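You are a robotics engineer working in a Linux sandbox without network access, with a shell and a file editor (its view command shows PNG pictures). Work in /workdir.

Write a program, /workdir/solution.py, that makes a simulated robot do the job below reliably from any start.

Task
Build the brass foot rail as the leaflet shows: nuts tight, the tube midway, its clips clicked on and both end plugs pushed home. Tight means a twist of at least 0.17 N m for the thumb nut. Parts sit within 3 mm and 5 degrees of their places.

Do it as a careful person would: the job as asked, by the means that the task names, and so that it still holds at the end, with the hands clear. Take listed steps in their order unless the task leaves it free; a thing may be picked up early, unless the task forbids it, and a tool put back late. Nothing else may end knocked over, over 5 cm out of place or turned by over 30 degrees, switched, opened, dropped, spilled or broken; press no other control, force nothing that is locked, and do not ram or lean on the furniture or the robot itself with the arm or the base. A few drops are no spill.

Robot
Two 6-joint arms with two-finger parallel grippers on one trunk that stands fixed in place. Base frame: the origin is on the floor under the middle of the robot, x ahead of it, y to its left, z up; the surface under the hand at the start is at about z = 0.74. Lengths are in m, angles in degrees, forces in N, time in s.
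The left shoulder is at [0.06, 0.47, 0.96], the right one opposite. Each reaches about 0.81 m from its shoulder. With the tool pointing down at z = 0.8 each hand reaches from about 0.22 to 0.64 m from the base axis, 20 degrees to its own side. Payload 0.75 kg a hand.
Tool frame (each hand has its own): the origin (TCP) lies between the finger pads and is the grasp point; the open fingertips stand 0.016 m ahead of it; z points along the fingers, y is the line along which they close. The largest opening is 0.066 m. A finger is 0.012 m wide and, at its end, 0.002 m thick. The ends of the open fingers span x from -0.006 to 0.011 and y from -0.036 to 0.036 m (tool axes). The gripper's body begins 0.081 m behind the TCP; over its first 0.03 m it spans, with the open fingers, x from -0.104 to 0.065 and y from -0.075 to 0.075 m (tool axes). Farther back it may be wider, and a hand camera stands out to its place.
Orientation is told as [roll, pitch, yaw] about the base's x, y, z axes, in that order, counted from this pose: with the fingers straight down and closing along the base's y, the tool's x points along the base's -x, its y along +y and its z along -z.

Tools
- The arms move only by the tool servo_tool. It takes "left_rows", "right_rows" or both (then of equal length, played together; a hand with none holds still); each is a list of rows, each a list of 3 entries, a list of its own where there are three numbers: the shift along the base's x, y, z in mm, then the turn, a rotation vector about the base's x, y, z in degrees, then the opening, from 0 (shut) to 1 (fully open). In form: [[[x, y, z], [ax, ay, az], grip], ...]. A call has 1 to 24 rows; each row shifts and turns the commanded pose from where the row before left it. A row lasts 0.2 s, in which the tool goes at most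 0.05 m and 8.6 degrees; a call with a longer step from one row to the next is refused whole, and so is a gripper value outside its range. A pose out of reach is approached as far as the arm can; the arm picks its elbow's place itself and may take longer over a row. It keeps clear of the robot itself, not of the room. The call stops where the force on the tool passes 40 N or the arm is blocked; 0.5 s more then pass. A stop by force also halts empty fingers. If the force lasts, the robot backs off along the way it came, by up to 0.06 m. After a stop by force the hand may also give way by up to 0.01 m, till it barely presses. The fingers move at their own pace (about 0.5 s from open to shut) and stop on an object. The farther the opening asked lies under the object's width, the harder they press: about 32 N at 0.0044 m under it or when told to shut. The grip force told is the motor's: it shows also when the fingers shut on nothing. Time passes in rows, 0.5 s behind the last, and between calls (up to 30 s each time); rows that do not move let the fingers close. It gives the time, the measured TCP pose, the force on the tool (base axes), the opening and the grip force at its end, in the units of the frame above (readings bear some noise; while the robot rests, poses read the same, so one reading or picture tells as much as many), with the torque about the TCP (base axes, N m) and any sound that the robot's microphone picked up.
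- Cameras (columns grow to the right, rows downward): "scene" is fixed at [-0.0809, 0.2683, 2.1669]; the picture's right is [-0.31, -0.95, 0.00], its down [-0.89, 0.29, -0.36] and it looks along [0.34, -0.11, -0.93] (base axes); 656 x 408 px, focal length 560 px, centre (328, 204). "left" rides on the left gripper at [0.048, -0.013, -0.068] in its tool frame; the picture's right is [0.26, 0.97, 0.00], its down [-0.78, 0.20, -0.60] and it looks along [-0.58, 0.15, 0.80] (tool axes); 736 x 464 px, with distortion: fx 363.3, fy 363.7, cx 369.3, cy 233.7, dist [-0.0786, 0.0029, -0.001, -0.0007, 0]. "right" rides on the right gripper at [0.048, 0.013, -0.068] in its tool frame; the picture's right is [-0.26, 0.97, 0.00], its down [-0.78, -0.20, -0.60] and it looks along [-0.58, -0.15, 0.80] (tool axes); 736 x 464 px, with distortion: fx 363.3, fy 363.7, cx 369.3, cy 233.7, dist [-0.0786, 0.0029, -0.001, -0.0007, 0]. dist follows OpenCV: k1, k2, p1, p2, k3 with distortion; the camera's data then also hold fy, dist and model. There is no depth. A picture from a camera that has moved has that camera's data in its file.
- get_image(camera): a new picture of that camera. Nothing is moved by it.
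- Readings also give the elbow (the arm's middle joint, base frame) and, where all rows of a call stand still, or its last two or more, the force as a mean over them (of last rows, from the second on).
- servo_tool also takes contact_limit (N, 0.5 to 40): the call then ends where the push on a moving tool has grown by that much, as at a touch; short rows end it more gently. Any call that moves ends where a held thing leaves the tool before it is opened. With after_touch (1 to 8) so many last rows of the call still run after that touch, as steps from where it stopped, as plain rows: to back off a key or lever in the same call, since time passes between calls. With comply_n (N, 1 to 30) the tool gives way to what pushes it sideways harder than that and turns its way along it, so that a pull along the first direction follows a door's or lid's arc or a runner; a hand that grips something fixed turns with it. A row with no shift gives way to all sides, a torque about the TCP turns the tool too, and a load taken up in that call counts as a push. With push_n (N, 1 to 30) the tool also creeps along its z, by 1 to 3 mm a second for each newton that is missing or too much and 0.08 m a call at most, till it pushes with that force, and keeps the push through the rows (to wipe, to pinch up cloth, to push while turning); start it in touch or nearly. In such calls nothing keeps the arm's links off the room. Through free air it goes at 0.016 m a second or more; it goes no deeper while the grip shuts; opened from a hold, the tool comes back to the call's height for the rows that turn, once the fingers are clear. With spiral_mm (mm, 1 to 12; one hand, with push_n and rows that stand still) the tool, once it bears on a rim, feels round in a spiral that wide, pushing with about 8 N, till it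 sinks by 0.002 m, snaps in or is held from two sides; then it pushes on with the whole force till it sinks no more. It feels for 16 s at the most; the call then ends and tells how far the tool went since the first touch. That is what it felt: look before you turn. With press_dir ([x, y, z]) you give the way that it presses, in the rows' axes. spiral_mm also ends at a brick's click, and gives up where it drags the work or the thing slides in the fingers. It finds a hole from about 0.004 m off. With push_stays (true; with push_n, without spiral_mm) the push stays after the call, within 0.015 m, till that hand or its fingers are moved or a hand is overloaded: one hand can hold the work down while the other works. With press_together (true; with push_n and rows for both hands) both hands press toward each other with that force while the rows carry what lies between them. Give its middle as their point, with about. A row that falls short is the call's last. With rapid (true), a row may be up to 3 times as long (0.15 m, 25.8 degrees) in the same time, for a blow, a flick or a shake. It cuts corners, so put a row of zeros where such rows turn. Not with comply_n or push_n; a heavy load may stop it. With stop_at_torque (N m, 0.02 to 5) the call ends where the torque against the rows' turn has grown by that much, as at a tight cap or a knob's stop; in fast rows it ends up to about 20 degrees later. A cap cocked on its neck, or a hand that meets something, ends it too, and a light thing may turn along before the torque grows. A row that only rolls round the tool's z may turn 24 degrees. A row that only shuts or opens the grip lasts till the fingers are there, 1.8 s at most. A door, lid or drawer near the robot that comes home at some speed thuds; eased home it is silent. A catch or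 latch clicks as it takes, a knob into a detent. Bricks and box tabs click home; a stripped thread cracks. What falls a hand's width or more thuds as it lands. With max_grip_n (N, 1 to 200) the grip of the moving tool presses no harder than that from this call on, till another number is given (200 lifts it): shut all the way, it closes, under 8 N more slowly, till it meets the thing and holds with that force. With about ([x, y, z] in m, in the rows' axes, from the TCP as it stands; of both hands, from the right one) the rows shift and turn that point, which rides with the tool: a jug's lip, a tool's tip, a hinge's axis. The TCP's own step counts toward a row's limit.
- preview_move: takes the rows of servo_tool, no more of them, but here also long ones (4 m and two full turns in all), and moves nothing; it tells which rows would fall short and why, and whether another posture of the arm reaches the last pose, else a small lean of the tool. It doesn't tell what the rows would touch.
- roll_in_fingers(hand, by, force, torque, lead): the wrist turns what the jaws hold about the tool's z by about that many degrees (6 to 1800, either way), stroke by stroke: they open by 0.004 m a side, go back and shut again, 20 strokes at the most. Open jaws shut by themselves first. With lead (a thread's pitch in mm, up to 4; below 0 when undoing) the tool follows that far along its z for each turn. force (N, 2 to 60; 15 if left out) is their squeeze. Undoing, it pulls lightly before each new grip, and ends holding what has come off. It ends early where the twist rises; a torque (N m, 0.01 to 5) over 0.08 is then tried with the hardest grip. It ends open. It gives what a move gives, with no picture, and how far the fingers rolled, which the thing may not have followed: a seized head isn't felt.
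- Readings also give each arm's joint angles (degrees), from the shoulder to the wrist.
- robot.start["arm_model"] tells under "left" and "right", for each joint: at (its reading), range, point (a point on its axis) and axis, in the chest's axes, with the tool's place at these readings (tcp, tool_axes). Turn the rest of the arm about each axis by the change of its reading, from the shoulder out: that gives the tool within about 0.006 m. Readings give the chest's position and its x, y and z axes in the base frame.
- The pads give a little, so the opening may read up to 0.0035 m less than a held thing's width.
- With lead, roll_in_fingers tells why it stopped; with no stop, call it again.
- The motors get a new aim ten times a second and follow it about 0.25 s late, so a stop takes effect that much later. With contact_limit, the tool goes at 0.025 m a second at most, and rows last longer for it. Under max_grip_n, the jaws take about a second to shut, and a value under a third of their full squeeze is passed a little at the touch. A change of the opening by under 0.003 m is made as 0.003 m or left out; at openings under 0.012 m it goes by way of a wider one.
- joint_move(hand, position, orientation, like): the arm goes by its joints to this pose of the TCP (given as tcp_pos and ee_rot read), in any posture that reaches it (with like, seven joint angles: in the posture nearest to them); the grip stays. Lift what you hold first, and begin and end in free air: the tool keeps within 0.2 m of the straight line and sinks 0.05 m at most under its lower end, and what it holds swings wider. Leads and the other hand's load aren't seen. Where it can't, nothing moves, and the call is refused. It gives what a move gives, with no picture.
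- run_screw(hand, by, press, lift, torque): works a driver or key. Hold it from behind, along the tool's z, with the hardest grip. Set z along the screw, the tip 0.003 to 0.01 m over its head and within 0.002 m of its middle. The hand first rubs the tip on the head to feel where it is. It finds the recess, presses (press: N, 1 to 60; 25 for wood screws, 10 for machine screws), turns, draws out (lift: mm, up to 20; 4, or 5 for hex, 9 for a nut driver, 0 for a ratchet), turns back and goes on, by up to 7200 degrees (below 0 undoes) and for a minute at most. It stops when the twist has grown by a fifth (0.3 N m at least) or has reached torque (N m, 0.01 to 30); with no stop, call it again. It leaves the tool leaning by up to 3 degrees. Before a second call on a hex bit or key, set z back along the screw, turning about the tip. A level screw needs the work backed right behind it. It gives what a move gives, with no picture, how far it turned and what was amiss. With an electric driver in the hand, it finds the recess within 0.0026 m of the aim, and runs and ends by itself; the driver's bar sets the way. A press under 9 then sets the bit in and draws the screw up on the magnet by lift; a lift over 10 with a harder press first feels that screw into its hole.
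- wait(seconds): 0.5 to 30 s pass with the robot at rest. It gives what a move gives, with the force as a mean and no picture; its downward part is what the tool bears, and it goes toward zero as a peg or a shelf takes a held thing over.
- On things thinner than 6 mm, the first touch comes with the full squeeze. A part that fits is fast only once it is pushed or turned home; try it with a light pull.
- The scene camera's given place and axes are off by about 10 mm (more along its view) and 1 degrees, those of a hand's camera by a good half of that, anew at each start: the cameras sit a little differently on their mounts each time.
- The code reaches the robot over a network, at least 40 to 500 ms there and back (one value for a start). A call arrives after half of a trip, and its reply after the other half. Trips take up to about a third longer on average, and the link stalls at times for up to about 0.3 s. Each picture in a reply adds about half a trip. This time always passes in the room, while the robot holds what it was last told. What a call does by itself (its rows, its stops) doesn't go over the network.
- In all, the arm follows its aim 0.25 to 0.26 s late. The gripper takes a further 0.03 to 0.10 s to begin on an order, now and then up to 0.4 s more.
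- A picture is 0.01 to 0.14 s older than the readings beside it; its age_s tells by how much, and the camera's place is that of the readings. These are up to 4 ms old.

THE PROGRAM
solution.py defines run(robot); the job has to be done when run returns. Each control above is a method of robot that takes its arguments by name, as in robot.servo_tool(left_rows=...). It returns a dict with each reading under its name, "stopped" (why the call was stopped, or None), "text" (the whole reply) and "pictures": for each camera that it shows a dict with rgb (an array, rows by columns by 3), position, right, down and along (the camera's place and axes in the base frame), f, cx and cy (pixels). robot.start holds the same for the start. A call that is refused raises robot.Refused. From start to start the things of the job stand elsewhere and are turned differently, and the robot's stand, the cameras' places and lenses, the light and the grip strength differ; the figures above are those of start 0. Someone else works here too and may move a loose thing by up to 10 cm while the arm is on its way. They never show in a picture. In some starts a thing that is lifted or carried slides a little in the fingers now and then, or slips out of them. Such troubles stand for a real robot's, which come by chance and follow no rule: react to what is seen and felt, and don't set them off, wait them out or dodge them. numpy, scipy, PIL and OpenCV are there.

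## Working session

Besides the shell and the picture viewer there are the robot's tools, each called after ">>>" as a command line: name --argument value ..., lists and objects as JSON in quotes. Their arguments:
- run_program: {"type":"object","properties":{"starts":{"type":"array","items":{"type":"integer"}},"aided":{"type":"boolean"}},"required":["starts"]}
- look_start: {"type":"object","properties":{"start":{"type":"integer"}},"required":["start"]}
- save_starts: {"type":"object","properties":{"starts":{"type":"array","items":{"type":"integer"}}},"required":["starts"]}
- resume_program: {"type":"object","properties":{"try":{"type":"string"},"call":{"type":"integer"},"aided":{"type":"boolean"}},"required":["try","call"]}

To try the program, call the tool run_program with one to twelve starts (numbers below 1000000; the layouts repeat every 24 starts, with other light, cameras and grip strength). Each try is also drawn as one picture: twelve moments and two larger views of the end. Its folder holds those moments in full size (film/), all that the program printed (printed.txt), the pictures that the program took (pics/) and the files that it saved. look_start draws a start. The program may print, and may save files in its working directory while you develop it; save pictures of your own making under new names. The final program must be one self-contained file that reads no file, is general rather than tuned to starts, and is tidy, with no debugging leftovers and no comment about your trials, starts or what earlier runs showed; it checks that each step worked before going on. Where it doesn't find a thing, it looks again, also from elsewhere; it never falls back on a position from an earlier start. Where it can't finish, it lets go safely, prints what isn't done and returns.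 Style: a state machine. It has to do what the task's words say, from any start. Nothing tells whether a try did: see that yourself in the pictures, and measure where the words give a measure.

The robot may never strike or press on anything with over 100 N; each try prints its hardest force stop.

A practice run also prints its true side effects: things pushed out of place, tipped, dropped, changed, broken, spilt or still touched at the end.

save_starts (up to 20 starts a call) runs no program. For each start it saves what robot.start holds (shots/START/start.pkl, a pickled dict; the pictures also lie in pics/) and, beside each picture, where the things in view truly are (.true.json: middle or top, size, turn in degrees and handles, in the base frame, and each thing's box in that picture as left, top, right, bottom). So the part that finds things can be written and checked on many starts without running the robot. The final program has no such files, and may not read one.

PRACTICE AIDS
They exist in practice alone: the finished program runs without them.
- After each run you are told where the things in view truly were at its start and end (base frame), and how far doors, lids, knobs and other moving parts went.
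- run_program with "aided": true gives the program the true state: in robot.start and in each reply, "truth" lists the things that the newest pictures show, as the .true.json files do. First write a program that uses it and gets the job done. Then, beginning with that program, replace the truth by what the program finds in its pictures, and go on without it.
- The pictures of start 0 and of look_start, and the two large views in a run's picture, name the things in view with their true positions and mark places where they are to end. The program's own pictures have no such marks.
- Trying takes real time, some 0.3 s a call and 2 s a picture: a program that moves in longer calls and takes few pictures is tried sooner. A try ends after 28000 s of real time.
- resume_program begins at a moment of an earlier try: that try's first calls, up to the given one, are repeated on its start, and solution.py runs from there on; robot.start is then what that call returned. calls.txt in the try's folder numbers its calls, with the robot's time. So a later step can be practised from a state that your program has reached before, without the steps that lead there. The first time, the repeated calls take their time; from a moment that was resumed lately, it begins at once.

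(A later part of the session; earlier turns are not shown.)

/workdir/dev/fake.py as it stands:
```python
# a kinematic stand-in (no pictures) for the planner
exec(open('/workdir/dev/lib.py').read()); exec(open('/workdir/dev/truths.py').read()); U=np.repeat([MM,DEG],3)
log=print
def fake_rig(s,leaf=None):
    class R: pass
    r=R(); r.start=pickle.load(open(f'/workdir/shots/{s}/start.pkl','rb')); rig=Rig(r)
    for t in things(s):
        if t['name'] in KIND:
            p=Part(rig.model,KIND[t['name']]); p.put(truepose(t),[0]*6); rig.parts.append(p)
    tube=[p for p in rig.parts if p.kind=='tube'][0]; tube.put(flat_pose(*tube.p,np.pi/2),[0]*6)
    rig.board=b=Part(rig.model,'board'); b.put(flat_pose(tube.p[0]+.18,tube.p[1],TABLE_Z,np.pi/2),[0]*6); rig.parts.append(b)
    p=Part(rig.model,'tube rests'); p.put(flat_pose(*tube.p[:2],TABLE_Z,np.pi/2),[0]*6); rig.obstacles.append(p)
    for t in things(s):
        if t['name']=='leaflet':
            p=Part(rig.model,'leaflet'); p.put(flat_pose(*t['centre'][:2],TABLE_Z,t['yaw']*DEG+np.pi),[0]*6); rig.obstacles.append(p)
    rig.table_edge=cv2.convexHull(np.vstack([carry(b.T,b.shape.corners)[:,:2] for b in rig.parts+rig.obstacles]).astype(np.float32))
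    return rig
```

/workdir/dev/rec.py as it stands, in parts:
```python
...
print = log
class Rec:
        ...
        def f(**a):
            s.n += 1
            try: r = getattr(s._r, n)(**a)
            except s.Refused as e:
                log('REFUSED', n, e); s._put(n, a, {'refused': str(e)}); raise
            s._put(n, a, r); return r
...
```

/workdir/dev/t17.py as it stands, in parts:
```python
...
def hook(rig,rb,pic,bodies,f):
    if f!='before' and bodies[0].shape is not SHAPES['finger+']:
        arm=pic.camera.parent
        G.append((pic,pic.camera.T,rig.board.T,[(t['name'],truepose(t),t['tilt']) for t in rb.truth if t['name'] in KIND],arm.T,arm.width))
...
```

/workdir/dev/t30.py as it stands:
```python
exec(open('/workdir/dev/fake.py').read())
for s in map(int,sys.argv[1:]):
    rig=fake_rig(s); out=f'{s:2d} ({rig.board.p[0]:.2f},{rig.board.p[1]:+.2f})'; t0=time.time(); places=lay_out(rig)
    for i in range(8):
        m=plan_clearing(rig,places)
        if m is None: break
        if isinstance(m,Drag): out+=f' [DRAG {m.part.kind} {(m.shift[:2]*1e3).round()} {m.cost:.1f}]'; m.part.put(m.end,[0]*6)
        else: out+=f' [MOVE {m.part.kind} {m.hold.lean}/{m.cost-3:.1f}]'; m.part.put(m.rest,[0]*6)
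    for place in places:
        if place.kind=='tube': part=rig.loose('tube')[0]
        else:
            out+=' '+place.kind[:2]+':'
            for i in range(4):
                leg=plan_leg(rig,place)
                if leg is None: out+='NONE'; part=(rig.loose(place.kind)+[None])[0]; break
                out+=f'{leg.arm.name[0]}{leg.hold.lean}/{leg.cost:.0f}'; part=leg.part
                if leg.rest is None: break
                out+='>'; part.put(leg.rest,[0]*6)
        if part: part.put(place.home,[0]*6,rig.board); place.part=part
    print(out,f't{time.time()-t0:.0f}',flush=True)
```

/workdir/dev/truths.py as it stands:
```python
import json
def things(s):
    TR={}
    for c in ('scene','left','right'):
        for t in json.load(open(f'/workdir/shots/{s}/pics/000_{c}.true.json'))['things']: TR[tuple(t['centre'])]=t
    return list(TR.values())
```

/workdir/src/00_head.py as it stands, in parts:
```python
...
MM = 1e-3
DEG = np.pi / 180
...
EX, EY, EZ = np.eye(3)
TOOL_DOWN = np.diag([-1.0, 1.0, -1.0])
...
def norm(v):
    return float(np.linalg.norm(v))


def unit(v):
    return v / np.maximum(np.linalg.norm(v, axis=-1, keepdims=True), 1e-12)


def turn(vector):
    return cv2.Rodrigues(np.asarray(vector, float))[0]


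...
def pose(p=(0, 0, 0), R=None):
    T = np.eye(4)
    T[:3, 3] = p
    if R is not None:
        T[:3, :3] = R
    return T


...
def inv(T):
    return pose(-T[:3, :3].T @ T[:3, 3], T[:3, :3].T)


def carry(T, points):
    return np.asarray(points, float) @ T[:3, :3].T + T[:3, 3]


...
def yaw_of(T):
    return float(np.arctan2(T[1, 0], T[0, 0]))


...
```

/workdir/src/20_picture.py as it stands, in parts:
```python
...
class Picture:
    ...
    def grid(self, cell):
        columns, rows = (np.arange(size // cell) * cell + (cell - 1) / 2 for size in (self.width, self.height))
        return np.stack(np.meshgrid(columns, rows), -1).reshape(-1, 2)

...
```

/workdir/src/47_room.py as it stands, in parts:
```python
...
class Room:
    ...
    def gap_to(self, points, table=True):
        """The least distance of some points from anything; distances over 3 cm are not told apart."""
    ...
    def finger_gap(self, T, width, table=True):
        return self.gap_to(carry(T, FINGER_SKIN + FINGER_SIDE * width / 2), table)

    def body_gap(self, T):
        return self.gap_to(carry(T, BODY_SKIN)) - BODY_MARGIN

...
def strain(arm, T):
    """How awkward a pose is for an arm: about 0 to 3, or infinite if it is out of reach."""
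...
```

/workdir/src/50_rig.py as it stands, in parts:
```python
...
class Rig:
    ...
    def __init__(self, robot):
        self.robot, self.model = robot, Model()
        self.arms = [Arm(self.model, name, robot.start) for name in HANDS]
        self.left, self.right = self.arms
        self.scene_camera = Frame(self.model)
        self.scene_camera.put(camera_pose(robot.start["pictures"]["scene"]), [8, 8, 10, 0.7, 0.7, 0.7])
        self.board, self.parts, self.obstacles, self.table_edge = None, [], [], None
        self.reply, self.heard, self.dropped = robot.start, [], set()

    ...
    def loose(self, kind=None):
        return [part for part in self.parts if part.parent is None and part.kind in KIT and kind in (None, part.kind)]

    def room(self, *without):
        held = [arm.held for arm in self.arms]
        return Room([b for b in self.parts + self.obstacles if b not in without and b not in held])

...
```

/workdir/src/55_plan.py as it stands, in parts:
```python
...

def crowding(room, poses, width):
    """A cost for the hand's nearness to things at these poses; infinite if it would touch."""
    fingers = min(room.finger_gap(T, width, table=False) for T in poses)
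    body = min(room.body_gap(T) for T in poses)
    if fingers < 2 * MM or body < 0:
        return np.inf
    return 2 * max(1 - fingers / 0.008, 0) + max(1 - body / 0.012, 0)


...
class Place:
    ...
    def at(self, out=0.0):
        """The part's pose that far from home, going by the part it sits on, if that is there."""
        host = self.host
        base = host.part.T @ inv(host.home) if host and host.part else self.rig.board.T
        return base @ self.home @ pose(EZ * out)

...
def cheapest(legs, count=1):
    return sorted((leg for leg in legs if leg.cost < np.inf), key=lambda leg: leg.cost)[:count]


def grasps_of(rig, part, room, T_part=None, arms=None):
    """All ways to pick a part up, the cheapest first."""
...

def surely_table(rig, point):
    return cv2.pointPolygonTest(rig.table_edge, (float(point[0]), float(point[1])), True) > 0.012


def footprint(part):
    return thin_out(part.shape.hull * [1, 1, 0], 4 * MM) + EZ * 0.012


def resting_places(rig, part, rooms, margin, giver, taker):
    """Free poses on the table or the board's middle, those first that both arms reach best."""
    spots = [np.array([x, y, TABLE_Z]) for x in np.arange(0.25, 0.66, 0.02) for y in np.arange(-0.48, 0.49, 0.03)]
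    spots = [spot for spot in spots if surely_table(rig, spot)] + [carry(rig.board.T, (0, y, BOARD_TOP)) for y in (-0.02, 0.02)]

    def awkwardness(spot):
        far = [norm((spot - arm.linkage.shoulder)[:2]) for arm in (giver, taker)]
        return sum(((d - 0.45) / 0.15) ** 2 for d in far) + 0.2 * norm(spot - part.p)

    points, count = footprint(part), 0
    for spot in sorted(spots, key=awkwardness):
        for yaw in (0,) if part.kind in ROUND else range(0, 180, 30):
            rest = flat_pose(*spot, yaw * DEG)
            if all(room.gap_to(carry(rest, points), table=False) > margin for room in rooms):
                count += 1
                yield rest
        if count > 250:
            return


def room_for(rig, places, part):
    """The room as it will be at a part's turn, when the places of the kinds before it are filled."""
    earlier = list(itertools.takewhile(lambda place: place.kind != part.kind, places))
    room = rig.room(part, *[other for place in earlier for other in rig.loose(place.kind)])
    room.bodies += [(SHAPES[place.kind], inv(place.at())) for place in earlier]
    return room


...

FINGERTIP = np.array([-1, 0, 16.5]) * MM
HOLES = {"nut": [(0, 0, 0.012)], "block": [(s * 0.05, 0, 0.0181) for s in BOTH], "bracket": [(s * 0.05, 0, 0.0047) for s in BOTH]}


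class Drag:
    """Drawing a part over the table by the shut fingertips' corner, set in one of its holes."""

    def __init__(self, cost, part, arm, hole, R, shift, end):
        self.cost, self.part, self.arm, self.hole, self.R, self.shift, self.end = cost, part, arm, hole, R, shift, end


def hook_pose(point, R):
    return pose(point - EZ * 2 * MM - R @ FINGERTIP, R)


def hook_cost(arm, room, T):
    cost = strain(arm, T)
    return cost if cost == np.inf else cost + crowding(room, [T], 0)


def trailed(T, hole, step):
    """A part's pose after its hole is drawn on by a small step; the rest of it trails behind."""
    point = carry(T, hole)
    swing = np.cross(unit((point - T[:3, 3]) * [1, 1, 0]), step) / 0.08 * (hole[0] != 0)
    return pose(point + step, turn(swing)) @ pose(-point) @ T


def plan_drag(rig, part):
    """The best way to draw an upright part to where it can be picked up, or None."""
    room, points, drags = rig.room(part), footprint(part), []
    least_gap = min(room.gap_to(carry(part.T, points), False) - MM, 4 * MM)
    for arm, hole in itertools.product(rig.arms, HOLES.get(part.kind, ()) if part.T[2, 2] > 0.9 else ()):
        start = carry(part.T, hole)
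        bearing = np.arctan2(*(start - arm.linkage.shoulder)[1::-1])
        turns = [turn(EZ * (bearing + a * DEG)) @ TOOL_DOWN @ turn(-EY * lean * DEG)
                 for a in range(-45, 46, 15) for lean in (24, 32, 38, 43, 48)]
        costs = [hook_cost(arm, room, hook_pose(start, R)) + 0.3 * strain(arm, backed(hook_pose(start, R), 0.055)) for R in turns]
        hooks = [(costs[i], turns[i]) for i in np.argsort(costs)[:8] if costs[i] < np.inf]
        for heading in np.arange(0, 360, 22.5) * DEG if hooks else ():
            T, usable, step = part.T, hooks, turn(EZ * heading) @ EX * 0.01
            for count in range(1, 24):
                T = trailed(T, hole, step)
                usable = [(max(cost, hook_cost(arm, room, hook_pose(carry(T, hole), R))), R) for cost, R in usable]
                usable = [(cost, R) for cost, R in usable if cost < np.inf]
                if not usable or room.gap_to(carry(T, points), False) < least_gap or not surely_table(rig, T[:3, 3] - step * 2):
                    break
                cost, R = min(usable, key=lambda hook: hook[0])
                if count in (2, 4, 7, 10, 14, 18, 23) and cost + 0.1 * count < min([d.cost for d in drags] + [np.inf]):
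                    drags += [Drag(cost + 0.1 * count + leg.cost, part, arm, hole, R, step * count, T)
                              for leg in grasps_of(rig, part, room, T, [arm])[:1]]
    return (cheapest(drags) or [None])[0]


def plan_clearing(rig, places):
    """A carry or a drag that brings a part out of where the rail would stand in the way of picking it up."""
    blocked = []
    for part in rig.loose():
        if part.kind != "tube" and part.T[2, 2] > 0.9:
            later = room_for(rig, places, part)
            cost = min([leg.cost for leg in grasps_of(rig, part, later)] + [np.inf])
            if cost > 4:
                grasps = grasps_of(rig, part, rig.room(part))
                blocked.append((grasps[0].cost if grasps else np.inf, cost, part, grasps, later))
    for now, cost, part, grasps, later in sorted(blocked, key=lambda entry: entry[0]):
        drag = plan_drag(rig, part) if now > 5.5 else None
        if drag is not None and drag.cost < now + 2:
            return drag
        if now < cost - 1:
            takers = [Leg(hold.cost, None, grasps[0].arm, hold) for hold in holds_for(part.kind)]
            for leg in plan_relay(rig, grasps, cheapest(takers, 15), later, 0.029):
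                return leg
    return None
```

View /workdir/v/a.png

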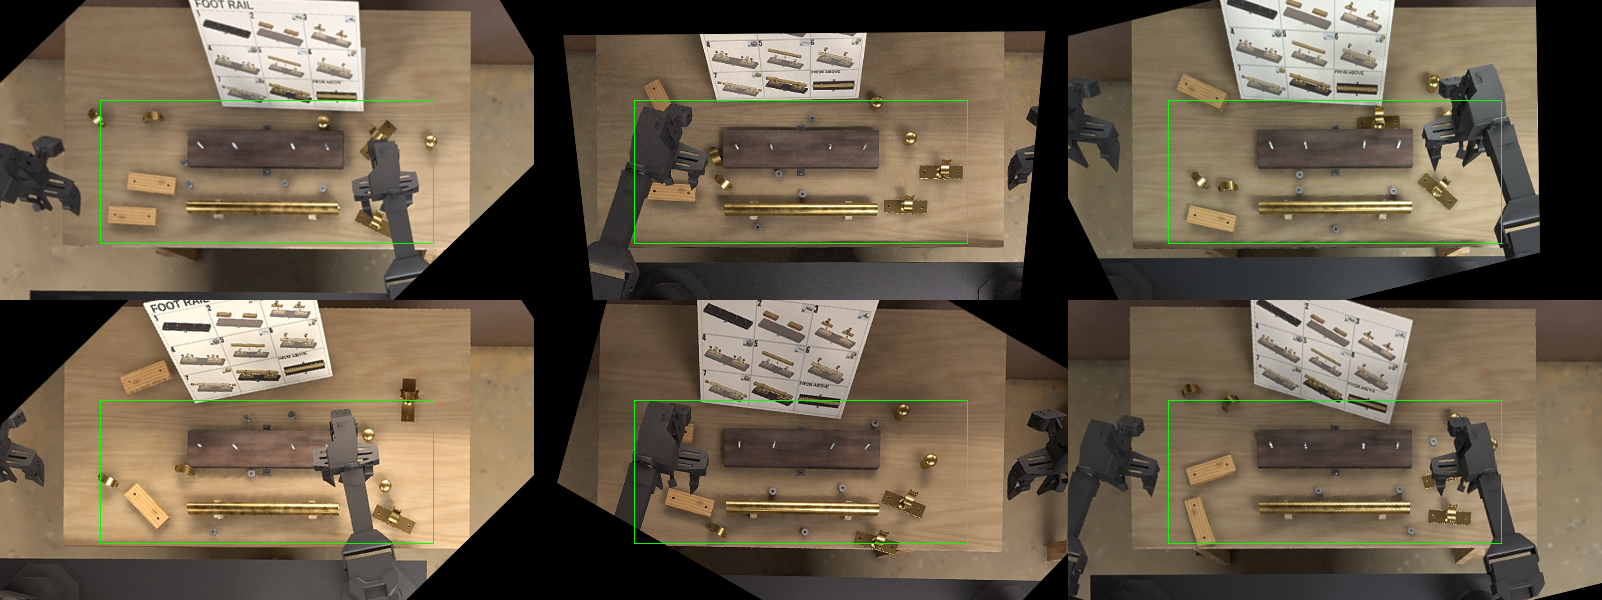

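```bash
cd /workdir && python3 - <<'EOF'
import re
s=open('src/55_plan.py').read()
s=s.replace('''def surely_table(rig, point):
    return cv2.pointPolygonTest(rig.table_edge, (float(point[0]), float(point[1])), True) > 0.012
''','''def surely_table(rig, point):
    """Whether a point is well within the table top that surrounds the clamped board."""
    return bool((np.abs(point - rig.board.p)[:2] < (0.265, 0.52)).all())
''')
s=s.replace('''for x in np.arange(0.25, 0.66, 0.02) for y in np.arange(-0.48, 0.49, 0.03)]
    spots = [spot for spot in spots if surely_table(rig, spot)] +''','''for x in rig.board.p[0] + np.arange(-0.26, 0.1, 0.0125) for y in np.arange(-0.48, 0.49, 0.03)]
    spots = [spot for spot in spots if surely_table(rig, spot)] +''')
open('src/55_plan.py','w').write(s)
s=open('src/50_rig.py').read()
s=s.replace("self.board, self.parts, self.obstacles, self.table_edge = None, [], [], None","self.board, self.parts, self.obstacles = None, [], []")
open('src/50_rig.py','w').write(s)
s=open('dev/fake.py').read()
s=re.sub(r"    rig.table_edge=.*\n","",s); open('dev/fake.py','w').write(s)
EOF
cat > dev/t34.py <<'EOF'
exec(open('/workdir/dev/fake.py').read())
ims=[]
for s in map(int,sys.argv[1:]):
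    rig=fake_rig(s); B=rig.board.p
    im=np.full((300,520,3),255,np.uint8); f=lambda P:np.c_[260-(P[:,1]-B[1])*500,110-(P[:,0]-B[0])*500].astype(np.int32)
    for p in rig.parts+rig.obstacles:
        for m,h,ax in p.shape.solids[:1 if p.kind in('leaflet','nut') else 9]:
            c=np.array(list(itertools.product(*[(a-b,a+b) for a,b in zip(m,h)])))
            if ax==2: cv2.circle(im,tuple(f(carry(p.T,[m]))[0].tolist()),int(h[0]*500),(0,0,0),1)
            else: cv2.polylines(im,[cv2.convexHull(f(carry(p.T,c)))],True,(0,0,0),1)
    for a in rig.arms:
        for r in (.6,.7): cv2.circle(im,tuple(f(a.linkage.shoulder[None])[0].tolist()),int(r*500),(255,150,150),1)
    cv2.putText(im,str(s),(5,15),0,.5,(0,0,255)); ims.append(im)
    for p in rig.loose('nut'):
        g=grasps_of(rig,p,rig.room(p))
        if not g or g[0].cost>5: print(s,(p.p-B)[:2]*1e3,[round(norm((p.p-a.linkage.shoulder)[:2]),3) for a in rig.arms],g and g[0].cost)
grid(ims,3)
EOF
python3 dev/t34.py 2 4 6 23 10 19; (python3 dev/t30.py 4 6 & python3 dev/t30.py 10 19; wait)
```

```text
2 [66. 63.] [0.616, 0.794] []
4 [ 78. -72.] [0.779, 0.713] []
6 [  67. -101.] [0.791, 0.688] []
23 [ 79. -89.] [0.72, 0.695] []
10 (0.61,-0.03) [MOVE plug 33/1.1] bl:l0/6>r-33/4 bl:l40/5 br:r-24/1 br:r0/4>l-33/1 nu:r-12/0 nu:r33/2 nu:l40/4 nu:l-24/1 cl:l-33/5>r33/2 cl:l46/4 pl:r-12/1 pl:r0/4>l-12/1 t19
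 4 (0.56,+0.02) [MOVE nut -33/3.7] bl:l0/5>r-24/2 bl:l12/1 br:r12/1 br:r0/3>l-12/0 nu:r-12/0 nu:r33/2 nu:l24/1 nu:NONE cl:r-24/3 cl:l12/1 pl:r-12/0 pl:l46/6 t28
19 (0.61,-0.03) [MOVE plug 51/3.6] bl:l0/6>r24/3 bl:l0/8>l40/5 br:r-24/1 br:r0/4>l-33/1 nu:r-33/3 nu:r-40/4 nu:l40/5 nu:l24/1 cl:l0/5>r33/2 cl:l24/4 pl:r12/1 pl:r0/4>l-12/1 t23
 6 (0.56,+0.02) bl:l0/4>r-24/2 bl:l12/1 br:r12/1 br:r0/3>l-12/0 nu:r-12/0 nu:r24/2 nu:l-24/1 nu:NONE cl:l0/4>r-24/1 cl:l-12/3 pl:r-12/1 pl:r-24/4>l-12/0 t17
```

View /workdir/v/a.png

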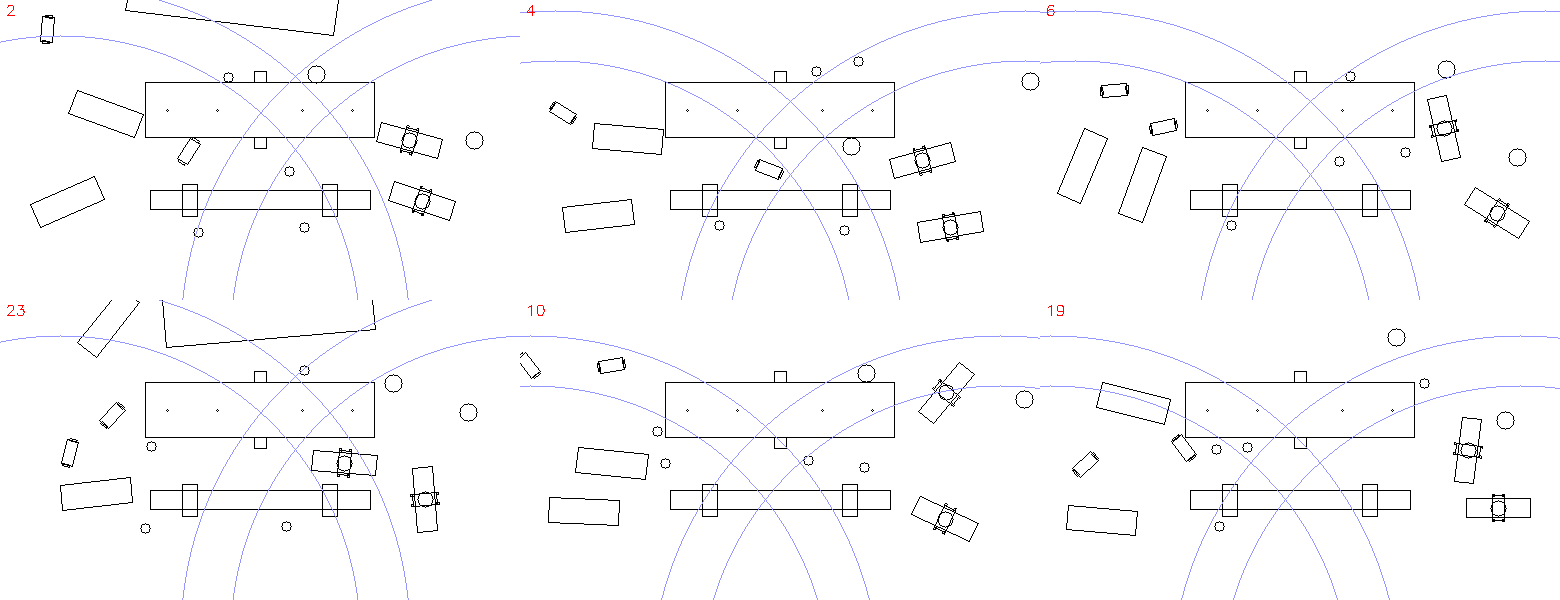

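```bash
cd /workdir && cat > dev/t35.py <<'EOF'
exec(open('/workdir/dev/fake.py').read())
for s in map(int,sys.argv[1:]):
    rig=fake_rig(s); B=rig.board.p
    for part in rig.loose('nut'):
        if grasps_of(rig,part,rig.room(part)): continue
        room=rig.room(part); start=carry(part.T,(0,0,.012)); arm=min(rig.arms,key=lambda a:norm(start-a.linkage.shoulder))
        bearing = np.arctan2(*(start - arm.linkage.shoulder)[1::-1]); print(s,arm.name,bearing/DEG)
        for a in range(-60,61,15):
            o=''
            for lean in (10,17,24,32,38,43,48,54):
                T=hook_pose(start,turn(EZ*(bearing+a*DEG))@TOOL_DOWN@turn(-EY*lean*DEG))
                o+=f'  {strain(arm,T):4.1f}/{room.finger_gap(T,0,False)*1e3:4.1f}/{room.body_gap(T)*1e3:3.0f}'
            print(f'{a:4d}',o)
EOF
python3 dev/t35.py 2 4 6
```

```text
2 left -33.14858438109426
 -60    inf/ 5.5/ 23   0.9/ 4.8/ 23   0.4/ 3.8/ 23   0.2/ 2.4/ 21   0.2/ 1.1/ 11   0.3/ 0.0/  2   0.4/-1.1/ -7   0.6/-2.8/-14
 -45    1.1/ 2.4/ 23   0.1/ 0.8/ 23   0.0/ 0.1/ 23   0.1/-1.6/ 19   0.1/-2.2/ 11   0.1/-4.0/  2   0.2/-4.6/ -7   0.2/-6.6/-16
 -30    0.5/-0.5/ 23   0.0/-1.2/ 23   0.0/-1.6/ 22   0.1/-4.2/ 19   0.1/-4.5/ 11   0.2/-6.0/  2   0.3/-7.4/ -7   0.3/-9.1/-16
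 -15    0.3/-1.0/ 19   0.0/-2.4/ 14   0.0/-4.3/ 10   0.2/-4.7/  6   0.6/-6.3/  9   1.0/-7.9/  2   1.1/-8.1/ -7   0.8/-9.3/-16
   0    0.2/-2.4/ 17   0.0/-2.9/ 10   0.0/-4.4/  4   0.3/-6.4/ -1   inf/-6.6/ -0   inf/-8.0/  2   inf/-9.8/ -7   inf/-9.3/-16
  15    0.3/-2.9/ 16   0.0/-3.5/  9   0.0/-4.4/  4   0.2/-6.7/ -1   0.6/-7.2/ -2   1.0/-8.0/  2   1.1/-9.8/ -7   0.8/-9.3/-16
  30    0.5/-2.4/ 17   0.0/-3.0/ 10   0.0/-4.4/  4   0.1/-6.3/ -1   0.1/-6.5/  0   0.2/-8.0/  2   0.3/-9.7/ -7   0.3/-9.3/-16
  45    1.1/-2.8/ 19   0.1/-3.4/ 14   0.0/-4.4/ 10   0.1/-6.7/  7   0.1/-7.1/ 10   0.1/-8.0/  2   0.2/-9.8/ -7   0.2/-9.3/-16
  60    inf/-2.7/ 23   0.9/-3.3/ 23   0.4/-4.4/ 23   0.2/-6.7/ 21   0.2/-7.0/ 11   0.3/-8.0/  2   0.4/-9.8/ -7   0.6/-9.3/-16
4 right 35.87382909514159
 -60    inf/ 6.1/ 23   inf/ 4.2/ 18   inf/ 1.5/ 14   inf/-0.7/ 11   inf/-1.7/ 11   inf/-4.0/  2   inf/-5.5/ -7   inf/-7.7/-16
 -45    inf/ 6.7/ 16   inf/ 4.7/  8   inf/ 1.8/  1   inf/-0.2/ -5   inf/-1.7/ -8   inf/-4.0/ -4   inf/-4.9/ -7   inf/-7.7/-16
 -30    inf/ 7.0/ 16   inf/ 4.9/  6   inf/ 2.1/ -1   inf/ 0.2/ -7   inf/-1.7/ -7   inf/-4.0/ -8   inf/-4.6/ -7   inf/-7.7/-16
 -15    inf/ 6.2/ 16   inf/ 4.2/  7   inf/ 1.5/ -0   inf/-0.7/ -7   1.4/-1.7/ -8   0.7/-4.0/ -7   0.7/-5.5/ -7   1.1/-7.7/-16
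   0    inf/ 6.4/ 18   inf/ 4.5/ 11   inf/ 1.8/  7   inf/-0.0/  3   0.9/-1.7/  3   0.6/-4.0/  2   inf/-4.6/ -7   inf/-7.7/-16
  15    inf/ 7.8/ 23   inf/ 5.6/ 23   inf/ 3.4/ 22   inf/ 0.9/ 18   1.4/-1.1/ 11   0.7/-2.0/  2   0.7/-4.6/ -7   1.1/-6.3/-16
  30    inf/10.0/ 23   inf/ 8.2/ 23   inf/ 6.1/ 23   inf/ 3.7/ 16   inf/ 0.9/  9   inf/ 0.0/  2   inf/-2.4/ -7   inf/-4.9/-16
  45    inf/13.2/ 23   inf/11.9/ 23   inf/10.3/ 23   inf/ 8.0/ 21   inf/ 5.8/ 11   inf/ 3.7/  2   inf/ 1.2/ -7   inf/-1.1/-16
  60    inf/16.7/ 23   inf/16.6/ 23   inf/15.7/ 23   inf/14.4/ 23   inf/13.1/ 13   inf/11.5/  6   inf/ 9.6/  3   inf/ 6.9/ -1
6 right 34.45273354131445
 -60    inf/-1.8/ 16   inf/-2.4/  9   inf/-4.4/  4   inf/-5.9/ -1   inf/-6.3/ -1   inf/-8.0/  2   inf/-9.5/ -7   inf/-9.3/-16
 -45    inf/-1.7/ 16   inf/-2.4/  9   inf/-4.4/  4   inf/-5.8/ -1   inf/-6.3/ -2   inf/-8.0/  2   inf/-9.3/ -7   inf/-9.3/-16
 -30    inf/-1.5/ 17   inf/-2.4/ 10   inf/-4.4/  5   inf/-5.4/ -1   0.7/-6.3/  1   0.4/-8.0/  2   0.3/-8.8/ -7   0.4/-9.3/-16
 -15    inf/-1.9/ 21   inf/-2.5/ 15   inf/-4.4/ 12   0.5/-6.0/ 10   0.1/-6.3/  4   0.3/-8.0/ -4   0.7/-9.6/ -7   0.9/-9.3/-16
   0    inf/-1.3/ 23   inf/-2.4/ 14   inf/-4.4/  3   0.3/-5.3/ -2   0.2/-6.3/ -2   0.8/-8.0/ -2   inf/-8.9/ -7   inf/-9.3/-16
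  15    inf/-0.5/ 23   inf/-2.4/ 16   inf/-3.1/  6   0.5/-4.2/ -5   0.1/-6.3/ -8   0.3/-6.7/ -8   0.7/-8.1/ -8   0.9/-9.3/-16
  30    inf/ 0.5/ 23   inf/ 0.1/ 14   inf/-1.5/  3   inf/-3.0/ -8   0.7/-4.0/ -8   0.4/-5.9/ -9   0.3/-6.3/ -9   0.4/-8.8/-16
  45    inf/ 3.4/ 23   inf/ 1.9/ 21   inf/ 1.4/ 17   inf/-0.6/ 15   inf/-1.7/  5   inf/-2.8/ -5   inf/-4.6/-10   inf/-6.3/-16
  60    inf/ 6.6/ 23   inf/ 6.2/ 23   inf/ 5.2/ 22   inf/ 3.9/ 11   inf/ 2.7/  4   inf/ 1.5/  2   inf/ 0.3/ -7   inf/-2.0/-11
```

```bash
cd /workdir && python3 - <<'EOF'
s=open('src/55_plan.py').read()
s=s.replace('''FINGERTIP = np.array([-1, 0, 16.5]) * MM
''','''FINGERTIP = np.array([[-1, 0, 16], [9, 0, 16]]) * MM
''')
s=s.replace('''    return pose(point - EZ * 2 * MM - R @ FINGERTIP, R)
''','''    corners = FINGERTIP @ R.T
    return pose(point - EZ * 1.5 * MM - corners[corners[:, 2].argmin()], R)
''')
s=s.replace('''        turns = [turn(EZ * (bearing + a * DEG)) @ TOOL_DOWN @ turn(-EY * lean * DEG)
                 for a in range(-45, 46, 15) for lean in (24, 32, 38, 43, 48)]
''','''        turns = [turn(EZ * (bearing + a * DEG)) @ turn(-EY * lean * DEG) @ turn(EZ * flip) @ TOOL_DOWN
                 for a in range(-60, 61, 10) for lean in (18, 26, 33, 38, 43, 48) for flip in (0, np.pi)]
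''')
open('src/55_plan.py','w').write(s)
s=open('dev/t35.py').read()
s=s.replace("for lean in (10,17,24,32,38,43,48,54)","for lean in (18,26,33,38,43,48)").replace("range(-60,61,15)","range(-60,61,10) if s!=2 else range(-60,-20,10)").replace("for a in range","for a in (range").replace("-20,10):","-20,10)):")
open('dev/t35.py','w').write(s)
EOF
python3 dev/t35.py 2 4 6;  (python3 dev/t30.py 4 6 & python3 dev/t30.py 2 23; wait)
```

```text
2 left -33.14858438109426
 -60    1.1/ 5.5/ 23   0.4/ 4.9/ 23   0.2/ 4.5/ 23   0.2/ 3.9/ 17   0.2/ 3.4/  9   0.3/ 2.3/  0
 -50    0.4/ 4.6/ 23   0.1/ 3.5/ 23   0.1/ 2.7/ 23   0.1/ 2.4/ 17   0.1/ 1.1/  9   0.2/ 0.4/  0
 -40    0.1/ 3.8/ 23   0.0/ 2.6/ 23   0.1/ 1.3/ 23   0.1/ 0.6/ 17   0.1/ 0.4/  9   0.2/-0.5/  0
 -30    0.0/ 3.1/ 23   0.0/ 2.3/ 22   0.1/ 1.0/ 21   0.1/-0.0/ 17   0.2/-1.1/  9   0.3/-1.5/  0
4 right 35.87382909514159
 -60    inf/12.4/ 17   inf/ 9.9/ 13   inf/ 7.3/ 11   inf/ 5.4/ 11   inf/ 3.5/  9   inf/ 1.6/  0
 -50    inf/13.2/  8   inf/10.4/  2   inf/ 7.7/ -1   inf/ 5.8/ -1   inf/ 3.9/ -2   inf/ 2.0/ -1
 -40    inf/14.3/  7   inf/11.4/ -0   inf/ 8.6/ -4   inf/ 6.7/ -6   inf/ 4.6/ -4   inf/-0.4/ -6
 -30    inf/14.1/  7   inf/11.2/ -3   inf/ 8.4/ -8   inf/ 6.5/ -8   inf/ 4.6/ -8   inf/-0.8/ -7
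 -20    inf/13.0/  7   inf/10.3/ -2   inf/ 7.6/ -5   inf/ 5.7/ -5   inf/ 3.8/ -5   0.8/-1.0/ -5
 -10    inf/12.3/  7   inf/ 9.8/ -0   inf/ 7.2/ -4   inf/ 5.4/ -8   0.8/ 3.5/ -6   0.8/ 1.6/ -8
   0    inf/12.0/ 10   inf/ 9.6/  5   inf/ 7.2/  2   inf/ 5.4/  3   0.7/ 3.5/  1   1.1/ 1.7/  0
  10    inf/11.9/ 20   inf/ 9.8/ 17   inf/ 7.5/ 15   inf/ 5.8/ 13   0.8/ 4.0/  9   0.8/ 2.4/  0
  20    inf/12.2/ 23   inf/10.3/ 23   inf/ 8.2/ 20   inf/ 6.6/ 17   inf/ 5.1/  9   0.8/ 3.1/  0
  30    inf/12.9/ 23   inf/11.2/ 23   inf/ 9.3/ 23   inf/ 7.9/ 17   inf/ 6.1/  9   inf/ 4.3/  0
  40    inf/13.9/ 23   inf/12.5/ 23   inf/11.0/ 23   inf/ 9.6/ 17   inf/ 8.1/  9   inf/ 6.2/  0
  50    inf/15.2/ 23   inf/14.2/ 23   inf/13.2/ 23   inf/12.1/ 17   inf/10.8/  9   inf/ 9.1/  0
  60    inf/16.8/ 23   inf/16.4/ 23   inf/15.8/ 23   inf/15.2/ 19   inf/14.3/ 11   inf/13.2/  5
6 right 34.45273354131445
 -60    inf/ 3.9/  9   inf/ 2.3/  2   inf/ 1.0/ -2   inf/-0.0/ -3   inf/-1.1/ -5   inf/-2.2/ -1
 -50    inf/ 4.3/  8   inf/ 2.4/  2   inf/ 1.0/ -3   inf/-0.0/ -3   inf/-1.1/ -5   inf/-2.2/ -2
 -40    inf/ 4.9/  9   inf/ 2.9/  2   inf/ 1.1/ -2   inf/-0.0/ -3   inf/-1.1/ -3   1.3/-1.9/ -0
 -30    inf/ 5.0/ 10   inf/ 2.9/  3   inf/ 1.1/ -1   1.0/-0.0/ -3   0.5/-1.1/ -2   0.4/-1.8/  0
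 -20    inf/ 4.4/ 12   inf/ 2.4/  7   1.1/ 1.0/  4   0.3/-0.0/  2   0.2/-1.1/  2   0.3/-2.2/ -5
 -10    inf/ 4.0/ 19   inf/ 2.3/ 15   0.6/ 1.0/ 13   0.1/-0.0/ 14   0.4/-1.1/  6   1.0/-2.2/ -1
   0    inf/ 3.7/ 21   inf/ 2.3/ 10   0.5/ 1.0/  1   0.1/-0.0/ -2   0.6/-1.1/ -2   inf/-2.2/ -2
  10    inf/ 3.6/ 23   inf/ 2.3/ 12   0.6/ 1.0/  1   0.1/-0.0/ -6   0.4/-1.1/ -8   1.0/-2.2/ -7
  20    inf/ 3.8/ 23   inf/ 2.3/ 12   1.1/ 1.0/  1   0.3/-0.0/ -6   0.2/-1.1/ -9   0.3/-1.6/ -8
  30    inf/ 4.1/ 22   inf/ 2.6/ 10   inf/ 1.2/ -1   1.0/ 0.4/ -8   0.5/ 0.0/ -8   0.4/-0.5/ -9
  40    inf/ 4.6/ 23   inf/ 3.4/ 13   inf/ 2.3/  9   inf/ 1.9/  8   inf/ 0.9/  8   1.3/-0.5/  0
  50    inf/ 5.4/ 23   inf/ 4.5/ 23   inf/ 3.9/ 21   inf/ 3.0/ 12   inf/ 2.1/  3   inf/ 1.3/ -5
  60    inf/ 6.5/ 23   inf/ 6.0/ 23   inf/ 5.7/ 16   inf/ 5.1/  9   inf/ 4.5/  2   inf/ 3.7/ -1
 4 (0.56,+0.02) [MOVE nut -33/3.7] bl:l0/5>r-24/2 bl:l12/1 br:r12/1 br:r0/3>l-12/0 nu:r-12/0 nu:r33/2 nu:l24/1 nu:NONE cl:r-24/3 cl:l12/1 pl:r-12/0 pl:l46/6 t25
 2 (0.51,+0.07) [MOVE plug 33/1.1] [DRAG nut [37. 15.] 1.9] bl:l40/5 bl:l0/1 br:r-12/1 br:r0/3>l0/0 nu:r-12/0 nu:l-24/1 nu:l0/0 nu:NONE cl:l-12/4>r-24/1 cl:l-12/3 pl:r12/0 pl:r0/3>l0/0 t26
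 6 (0.56,+0.02) bl:l0/4>r-24/2 bl:l12/1 br:r12/1 br:r0/3>l-12/0 nu:r-12/0 nu:r24/2 nu:l-24/1 nu:NONE cl:l0/4>r-24/1 cl:l-12/3 pl:r-12/1 pl:r-24/4>l-12/0 t17
23 (0.51,+0.07) [DRAG nut [  54. -129.] 3.4] bl:l40/5 bl:l-24/2 br:r-12/1 br:r-12/3>l-12/0 nu:r-12/0 nu:l-24/1 nu:l0/0 nu:r33/4>l0/0 cl:l0/4>r-24/1 cl:l12/1 pl:r12/1 pl:r-12/3>l0/0 t20
```

```bash
cd /workdir && python3 - <<'EOF'
s=open('src/55_plan.py').read()
a=s.index('class Drag:'); b=s.index('def plan_clearing')
s=s[:a]+'''class Drag:
    """Drawing a part over the table by the shut fingertips' corner, set in one of its holes."""

    def __init__(self, cost, part, arm, hole, poses, end):
        self.cost, self.part, self.arm, self.hole, self.poses, self.end = cost, part, arm, hole, poses, end


def best_hook(arm, room, point, stances):
    """Of some (swing, lean, flip) in degrees, the cheapest to set the fingertips' corner in a hole: cost, pose, stance."""
    bearing, best = np.arctan2(*(point - arm.linkage.shoulder)[1::-1]), (np.inf, None, None)
    for stance in stances:
        swing, lean, flip = np.array(stance) * DEG
        R = turn(EZ * (bearing + swing)) @ turn(-EY * lean) @ turn(EZ * flip) @ TOOL_DOWN
        corners = FINGERTIP @ R.T
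        T = pose(point - EZ * 1.5 * MM - corners[corners[:, 2].argmin()], R)
        cost = strain(arm, T) + 0.2 * abs(lean - 30 * DEG)
        if cost < best[0]:
            best = min(best, (cost + crowding(room, [T], 0, 0.5 * MM), T, stance), key=lambda hook: hook[0])
    return best


def trailed(T, hole, step):
    """A part's pose after its hole is drawn on by a small step; the rest of it trails behind."""
    point = carry(T, hole)
    swing = np.cross(unit((point - T[:3, 3]) * [1, 1, 0]), step) / 0.08 * (hole[0] != 0)
    return pose(point + step, turn(swing)) @ pose(-point) @ T


def plan_drag(rig, part):
    """The best way to draw an upright part to where it can be picked up, or None."""
    room, points, drags = rig.room(part), footprint(part), []
    least_gap = min(room.gap_to(carry(part.T, points), False) - 2 * MM, 4 * MM)
    changes = np.array(list(itertools.product((0, -5, 5), (0, -3, 3), (0,))))
    for arm, hole in itertools.product(rig.arms, HOLES.get(part.kind, ()) if part.T[2, 2] > 0.9 else ()):
        first = best_hook(arm, room, carry(part.T, hole), itertools.product(range(-60, 61, 10), range(18, 50, 3), (0, 180)))
        for heading in yaw_of(rig.board.T) + np.arange(0, 360, 15) * DEG if first[0] < np.inf else ():
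            T, hooks, step = part.T, [first], turn(EZ * heading) @ EX * 0.01
            for count in range(1, 24):
                T = trailed(T, hole, step)
                if room.gap_to(carry(T, points), False) < least_gap or not surely_table(rig, T[:3, 3]):
                    break
                hooks.append(best_hook(arm, room, carry(T, hole), hooks[-1][2] + changes))
                cost = max(hook[0] for hook in hooks) + 0.1 * count
                if cost >= min([drag.cost for drag in drags] + [np.inf]):
                    break
                if count % 2 == 0:
                    drags += [Drag(cost + leg.cost, part, arm, hole, [hook[1] for hook in hooks], T)
                              for leg in grasps_of(rig, part, room, T, [arm])[:1]]
    return (cheapest(drags) or [None])[0]


'''+s[b:]
s=s.replace('def crowding(room, poses, width):','def crowding(room, poses, width, least=2 * MM):').replace('if fingers < 2 * MM or body < 0:','if fingers < least or body < 0:')
open('src/55_plan.py','w').write(s)
s=open('dev/t30.py').read()
s=s.replace("(m.shift[:2]*1e3).round()","((m.end[:2,3]-m.part.p[:2])*1e3).round()"); open('dev/t30.py','w').write(s)
EOF
(python3 dev/t30.py 4 6 & python3 dev/t30.py 2 23; wait)
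```

```text
 4 (0.56,+0.02) [MOVE nut -33/3.7] [DRAG nut [ 26. -97.] 4.0] [MOVE nut -33/1.3] bl:l0/5>r-24/2 bl:l12/1 br:r12/1 br:r0/3>l-12/0 nu:r-12/0 nu:r33/2 nu:l-24/1 nu:l0/0 cl:r-24/3 cl:l12/1 pl:r-12/0 pl:l46/6 t34
 2 (0.51,+0.07) [MOVE plug 33/1.1] [DRAG nut [16. 58.] 1.8] [MOVE nut -12/0.1] bl:l40/5 bl:l0/1 br:r-12/1 br:r0/3>l0/0 nu:r-12/0 nu:l-24/1 nu:l0/0 nu:l0/0 cl:l-12/4>r-24/1 cl:l-12/3 pl:r12/0 pl:r0/3>l0/0 t37
 6 (0.56,+0.02) [DRAG nut [ 40. -69.] 4.5] bl:l0/4>r-24/2 bl:l12/1 br:r12/1 br:r0/3>l-12/0 nu:r-12/0 nu:r24/2 nu:l-24/1 nu:NONE cl:l0/4>r-24/1 cl:l-12/3 pl:r-12/1 pl:r-24/4>l-12/0 t22
23 (0.51,+0.07) [DRAG nut [ 30. -52.] 2.8] [MOVE nut -33/1.5] bl:l40/5 bl:l-24/2 br:r-12/1 br:r-12/3>l-12/0 nu:r-12/0 nu:l-24/1 nu:l0/0 nu:l0/0 cl:l0/4>r-24/1 cl:l12/1 pl:r12/1 pl:r-12/3>l0/0 t29
```

```bash
cd /workdir && python3 - <<'EOF'
s=open('src/55_plan.py').read()
s=s.replace('''    """The room as it will be at a part's turn, when the places of the kinds before it are filled."""''','''    """The room as it may be at a part's turn, when the places up to those of its kind are filled."""''')
s=s.replace('''inv(place.at())) for place in earlier]''','''inv(place.at())) for place in places if place in earlier or place.kind == part.kind]''')
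open('src/55_plan.py','w').write(s)
EOF
(python3 dev/t30.py 6 0 1 3 5 7 8 9 11 12 & python3 dev/t30.py 13 14 15 16 17 18 20 21 22 19; wait)
```

```text
 6 (0.56,+0.02) [DRAG nut [ 40. -69.] 4.5] [MOVE nut -33/1.6] bl:l0/4>r-24/2 bl:l12/1 br:r12/1 br:r0/3>l-12/0 nu:r-12/0 nu:r33/2 nu:l-24/1 nu:l-33/2 cl:l0/4>r-24/1 cl:l-12/3 pl:r-12/1 pl:r-24/4>l-12/0 t28
13 (0.56,+0.07) [MOVE nut 24/3.1] bl:l0/6>r-33/3 bl:l0/1 br:r24/1 br:r0/3>l-12/0 nu:r-12/0 nu:l-40/3 nu:l-12/0 nu:r0/3>l0/0 cl:l0/4>r33/2 cl:l12/1 pl:r12/1 pl:r-24/4>l-12/0 t30
 0 (0.51,+0.07) bl:l33/6 bl:l0/3 br:r12/1 br:r-24/4>l0/0 nu:r-12/0 nu:l-24/1 nu:l-12/0 nu:r33/4>l0/0 cl:l0/4>r-24/1 cl:l0/1 pl:r-12/1 pl:r0/3>l0/0 t14
14 (0.51,+0.07) bl:l40/5 bl:l0/2 br:r-12/1 br:r0/3>l0/0 nu:r-12/0 nu:l-24/1 nu:l0/0 nu:l12/2 cl:l-12/4>r-24/1 cl:l-24/1 pl:r-12/1 pl:r-12/3>l0/0 t12
15 (0.56,+0.07) bl:l-24/6>r33/3 bl:l0/1 br:r24/1 br:r0/3>l-12/0 nu:r-12/0 nu:l-33/2 nu:l-12/0 nu:l-12/0 cl:l0/4>r33/2 cl:l-12/1 pl:r24/1 pl:r-12/4>l-12/0 t17
16 (0.51,+0.07) bl:l33/5 bl:l0/1 br:r-12/1 br:r0/3>l0/0 nu:r-12/0 nu:l-24/1 nu:l-12/0 nu:l0/1 cl:l0/4>r-24/1 cl:l0/3 pl:r-12/1 pl:r0/3>l0/0 t17
 1 (0.51,-0.13) [DRAG block [-27.   5.] 1.1] bl:l0/4>r0/1 bl:l33/2 br:r0/0 br:r0/4>l33/1 nu:r0/0 nu:r0/0 nu:r-12/1 nu:l24/1 cl:l0/4>r0/1 cl:l33/2 pl:r0/0 pl:r-24/4>l0/0 t36
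 3 (0.51,+0.07) bl:l40/5 bl:l24/2 br:r-12/1 br:r0/3>l0/0 nu:r-12/0 nu:l-24/1 nu:l0/0 nu:l12/3 cl:l0/4>r-24/1 cl:l0/2 pl:r24/1 pl:r0/3>l0/0 t13
17 (0.51,+0.07) [MOVE nut -12/0.2] bl:l40/5 bl:l0/1 br:r-12/1 br:r0/3>l0/0 nu:r-12/0 nu:l-24/1 nu:l0/0 nu:r-12/3>l0/0 cl:l0/4>r-24/1 cl:l0/2 pl:r12/1 pl:r-46/6>l0/0 t18
 5 (0.51,+0.07) bl:l40/5 bl:l0/0 br:r12/1 br:r0/3>l0/0 nu:r-12/0 nu:l-24/1 nu:l0/0 nu:l-24/3 cl:l-12/4>r-24/1 cl:l0/3 pl:r0/0 pl:r12/5>l0/0 t15
 7 (0.56,-0.08) bl:l0/4>r0/1 bl:l33/3 br:r0/0 br:r0/4>l33/1 nu:r0/0 nu:r-12/0 nu:r-33/2 nu:r0/3>l-12/1 cl:l40/5>r-12/1 cl:l24/6 pl:r12/1 pl:r-12/4>l-12/1 t18
18 (0.51,-0.13) [DRAG block [-54.  39.] 1.1] [DRAG bracket [-33.   6.] 0.6] bl:l-12/4>r0/1 bl:l-33/2 br:r0/0 br:r33/2 nu:r0/0 nu:r-12/1 nu:r-12/1 nu:r-33/6>l-12/0 cl:l0/4>r0/1 cl:l-33/2 pl:r-12/0 pl:r0/3>l0/0 t33
20 (0.51,+0.07) [MOVE plug -33/1.0] bl:l40/5 bl:l0/1 br:r-12/1 br:r0/3>l0/0 nu:r-12/0 nu:l-24/1 nu:l0/0 nu:r-33/4>l0/0 cl:l0/4>r-24/1 cl:l-12/1 pl:r12/0 pl:r0/3>l0/0 t19
 8 (0.51,+0.07) [MOVE plug -24/0.4] [DRAG block [-16.  -0.] 0.6] bl:l40/5 bl:l0/1 br:r-12/1 br:r0/3>l0/0 nu:r-12/0 nu:l-24/1 nu:l0/0 nu:r0/3>l0/0 cl:l0/4>r-24/1 cl:l-12/1 pl:r12/0 pl:r0/3>l0/0 t33
21 (0.51,+0.07) [MOVE plug 40/1.1] bl:l40/5 bl:l0/1 br:r12/1 br:r0/3>l0/0 nu:r-12/0 nu:l-24/1 nu:l0/0 nu:l-40/4 cl:l0/4>r-24/1 cl:l-12/1 pl:r0/0 pl:r-12/3>l0/0 t19
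 9 (0.46,+0.02) bl:l40/5 bl:l0/1 br:r0/0 br:r-12/3>l0/0 nu:r0/0 nu:r-12/0 nu:l0/0 nu:r0/3>l0/0 cl:l0/4>r0/1 cl:l-12/3 pl:r-12/1 pl:r0/3>l0/0 t18
22 (0.51,+0.07) [MOVE plug 40/1.1] bl:l33/5 bl:l0/1 br:r-12/1 br:r12/4>l0/0 nu:r-12/0 nu:l-24/1 nu:l0/0 nu:l0/0 cl:l0/4>r-24/1 cl:l12/1 pl:r12/1 pl:r0/3>l0/0 t20
11 (0.51,+0.12) bl:l33/3 bl:l-12/1 br:r24/1 br:r0/3>l0/0 nu:l0/3>r-12/0 nu:l-24/1 nu:l-12/0 nu:l24/2 cl:l33/3 cl:l-24/3 pl:r-12/1 pl:r40/5>l0/0 t19
19 (0.61,-0.03) [MOVE plug 51/3.6] bl:l0/6>r24/3 bl:l0/8>l40/5 br:r-24/1 br:r0/4>l-33/1 nu:r-33/3 nu:r-40/4 nu:l40/5 nu:l24/1 cl:l0/5>r33/2 cl:l24/4 pl:r12/1 pl:r0/4>l-12/1 t27
12 (0.51,-0.13) bl:r24/6 bl:l24/3 br:r0/0 br:r33/2 nu:r0/0 nu:r0/0 nu:r-12/1 nu:r0/3>l-12/0 cl:l0/4>r0/1 cl:l-40/3 pl:r0/0 pl:r0/4>l0/0 t20
```

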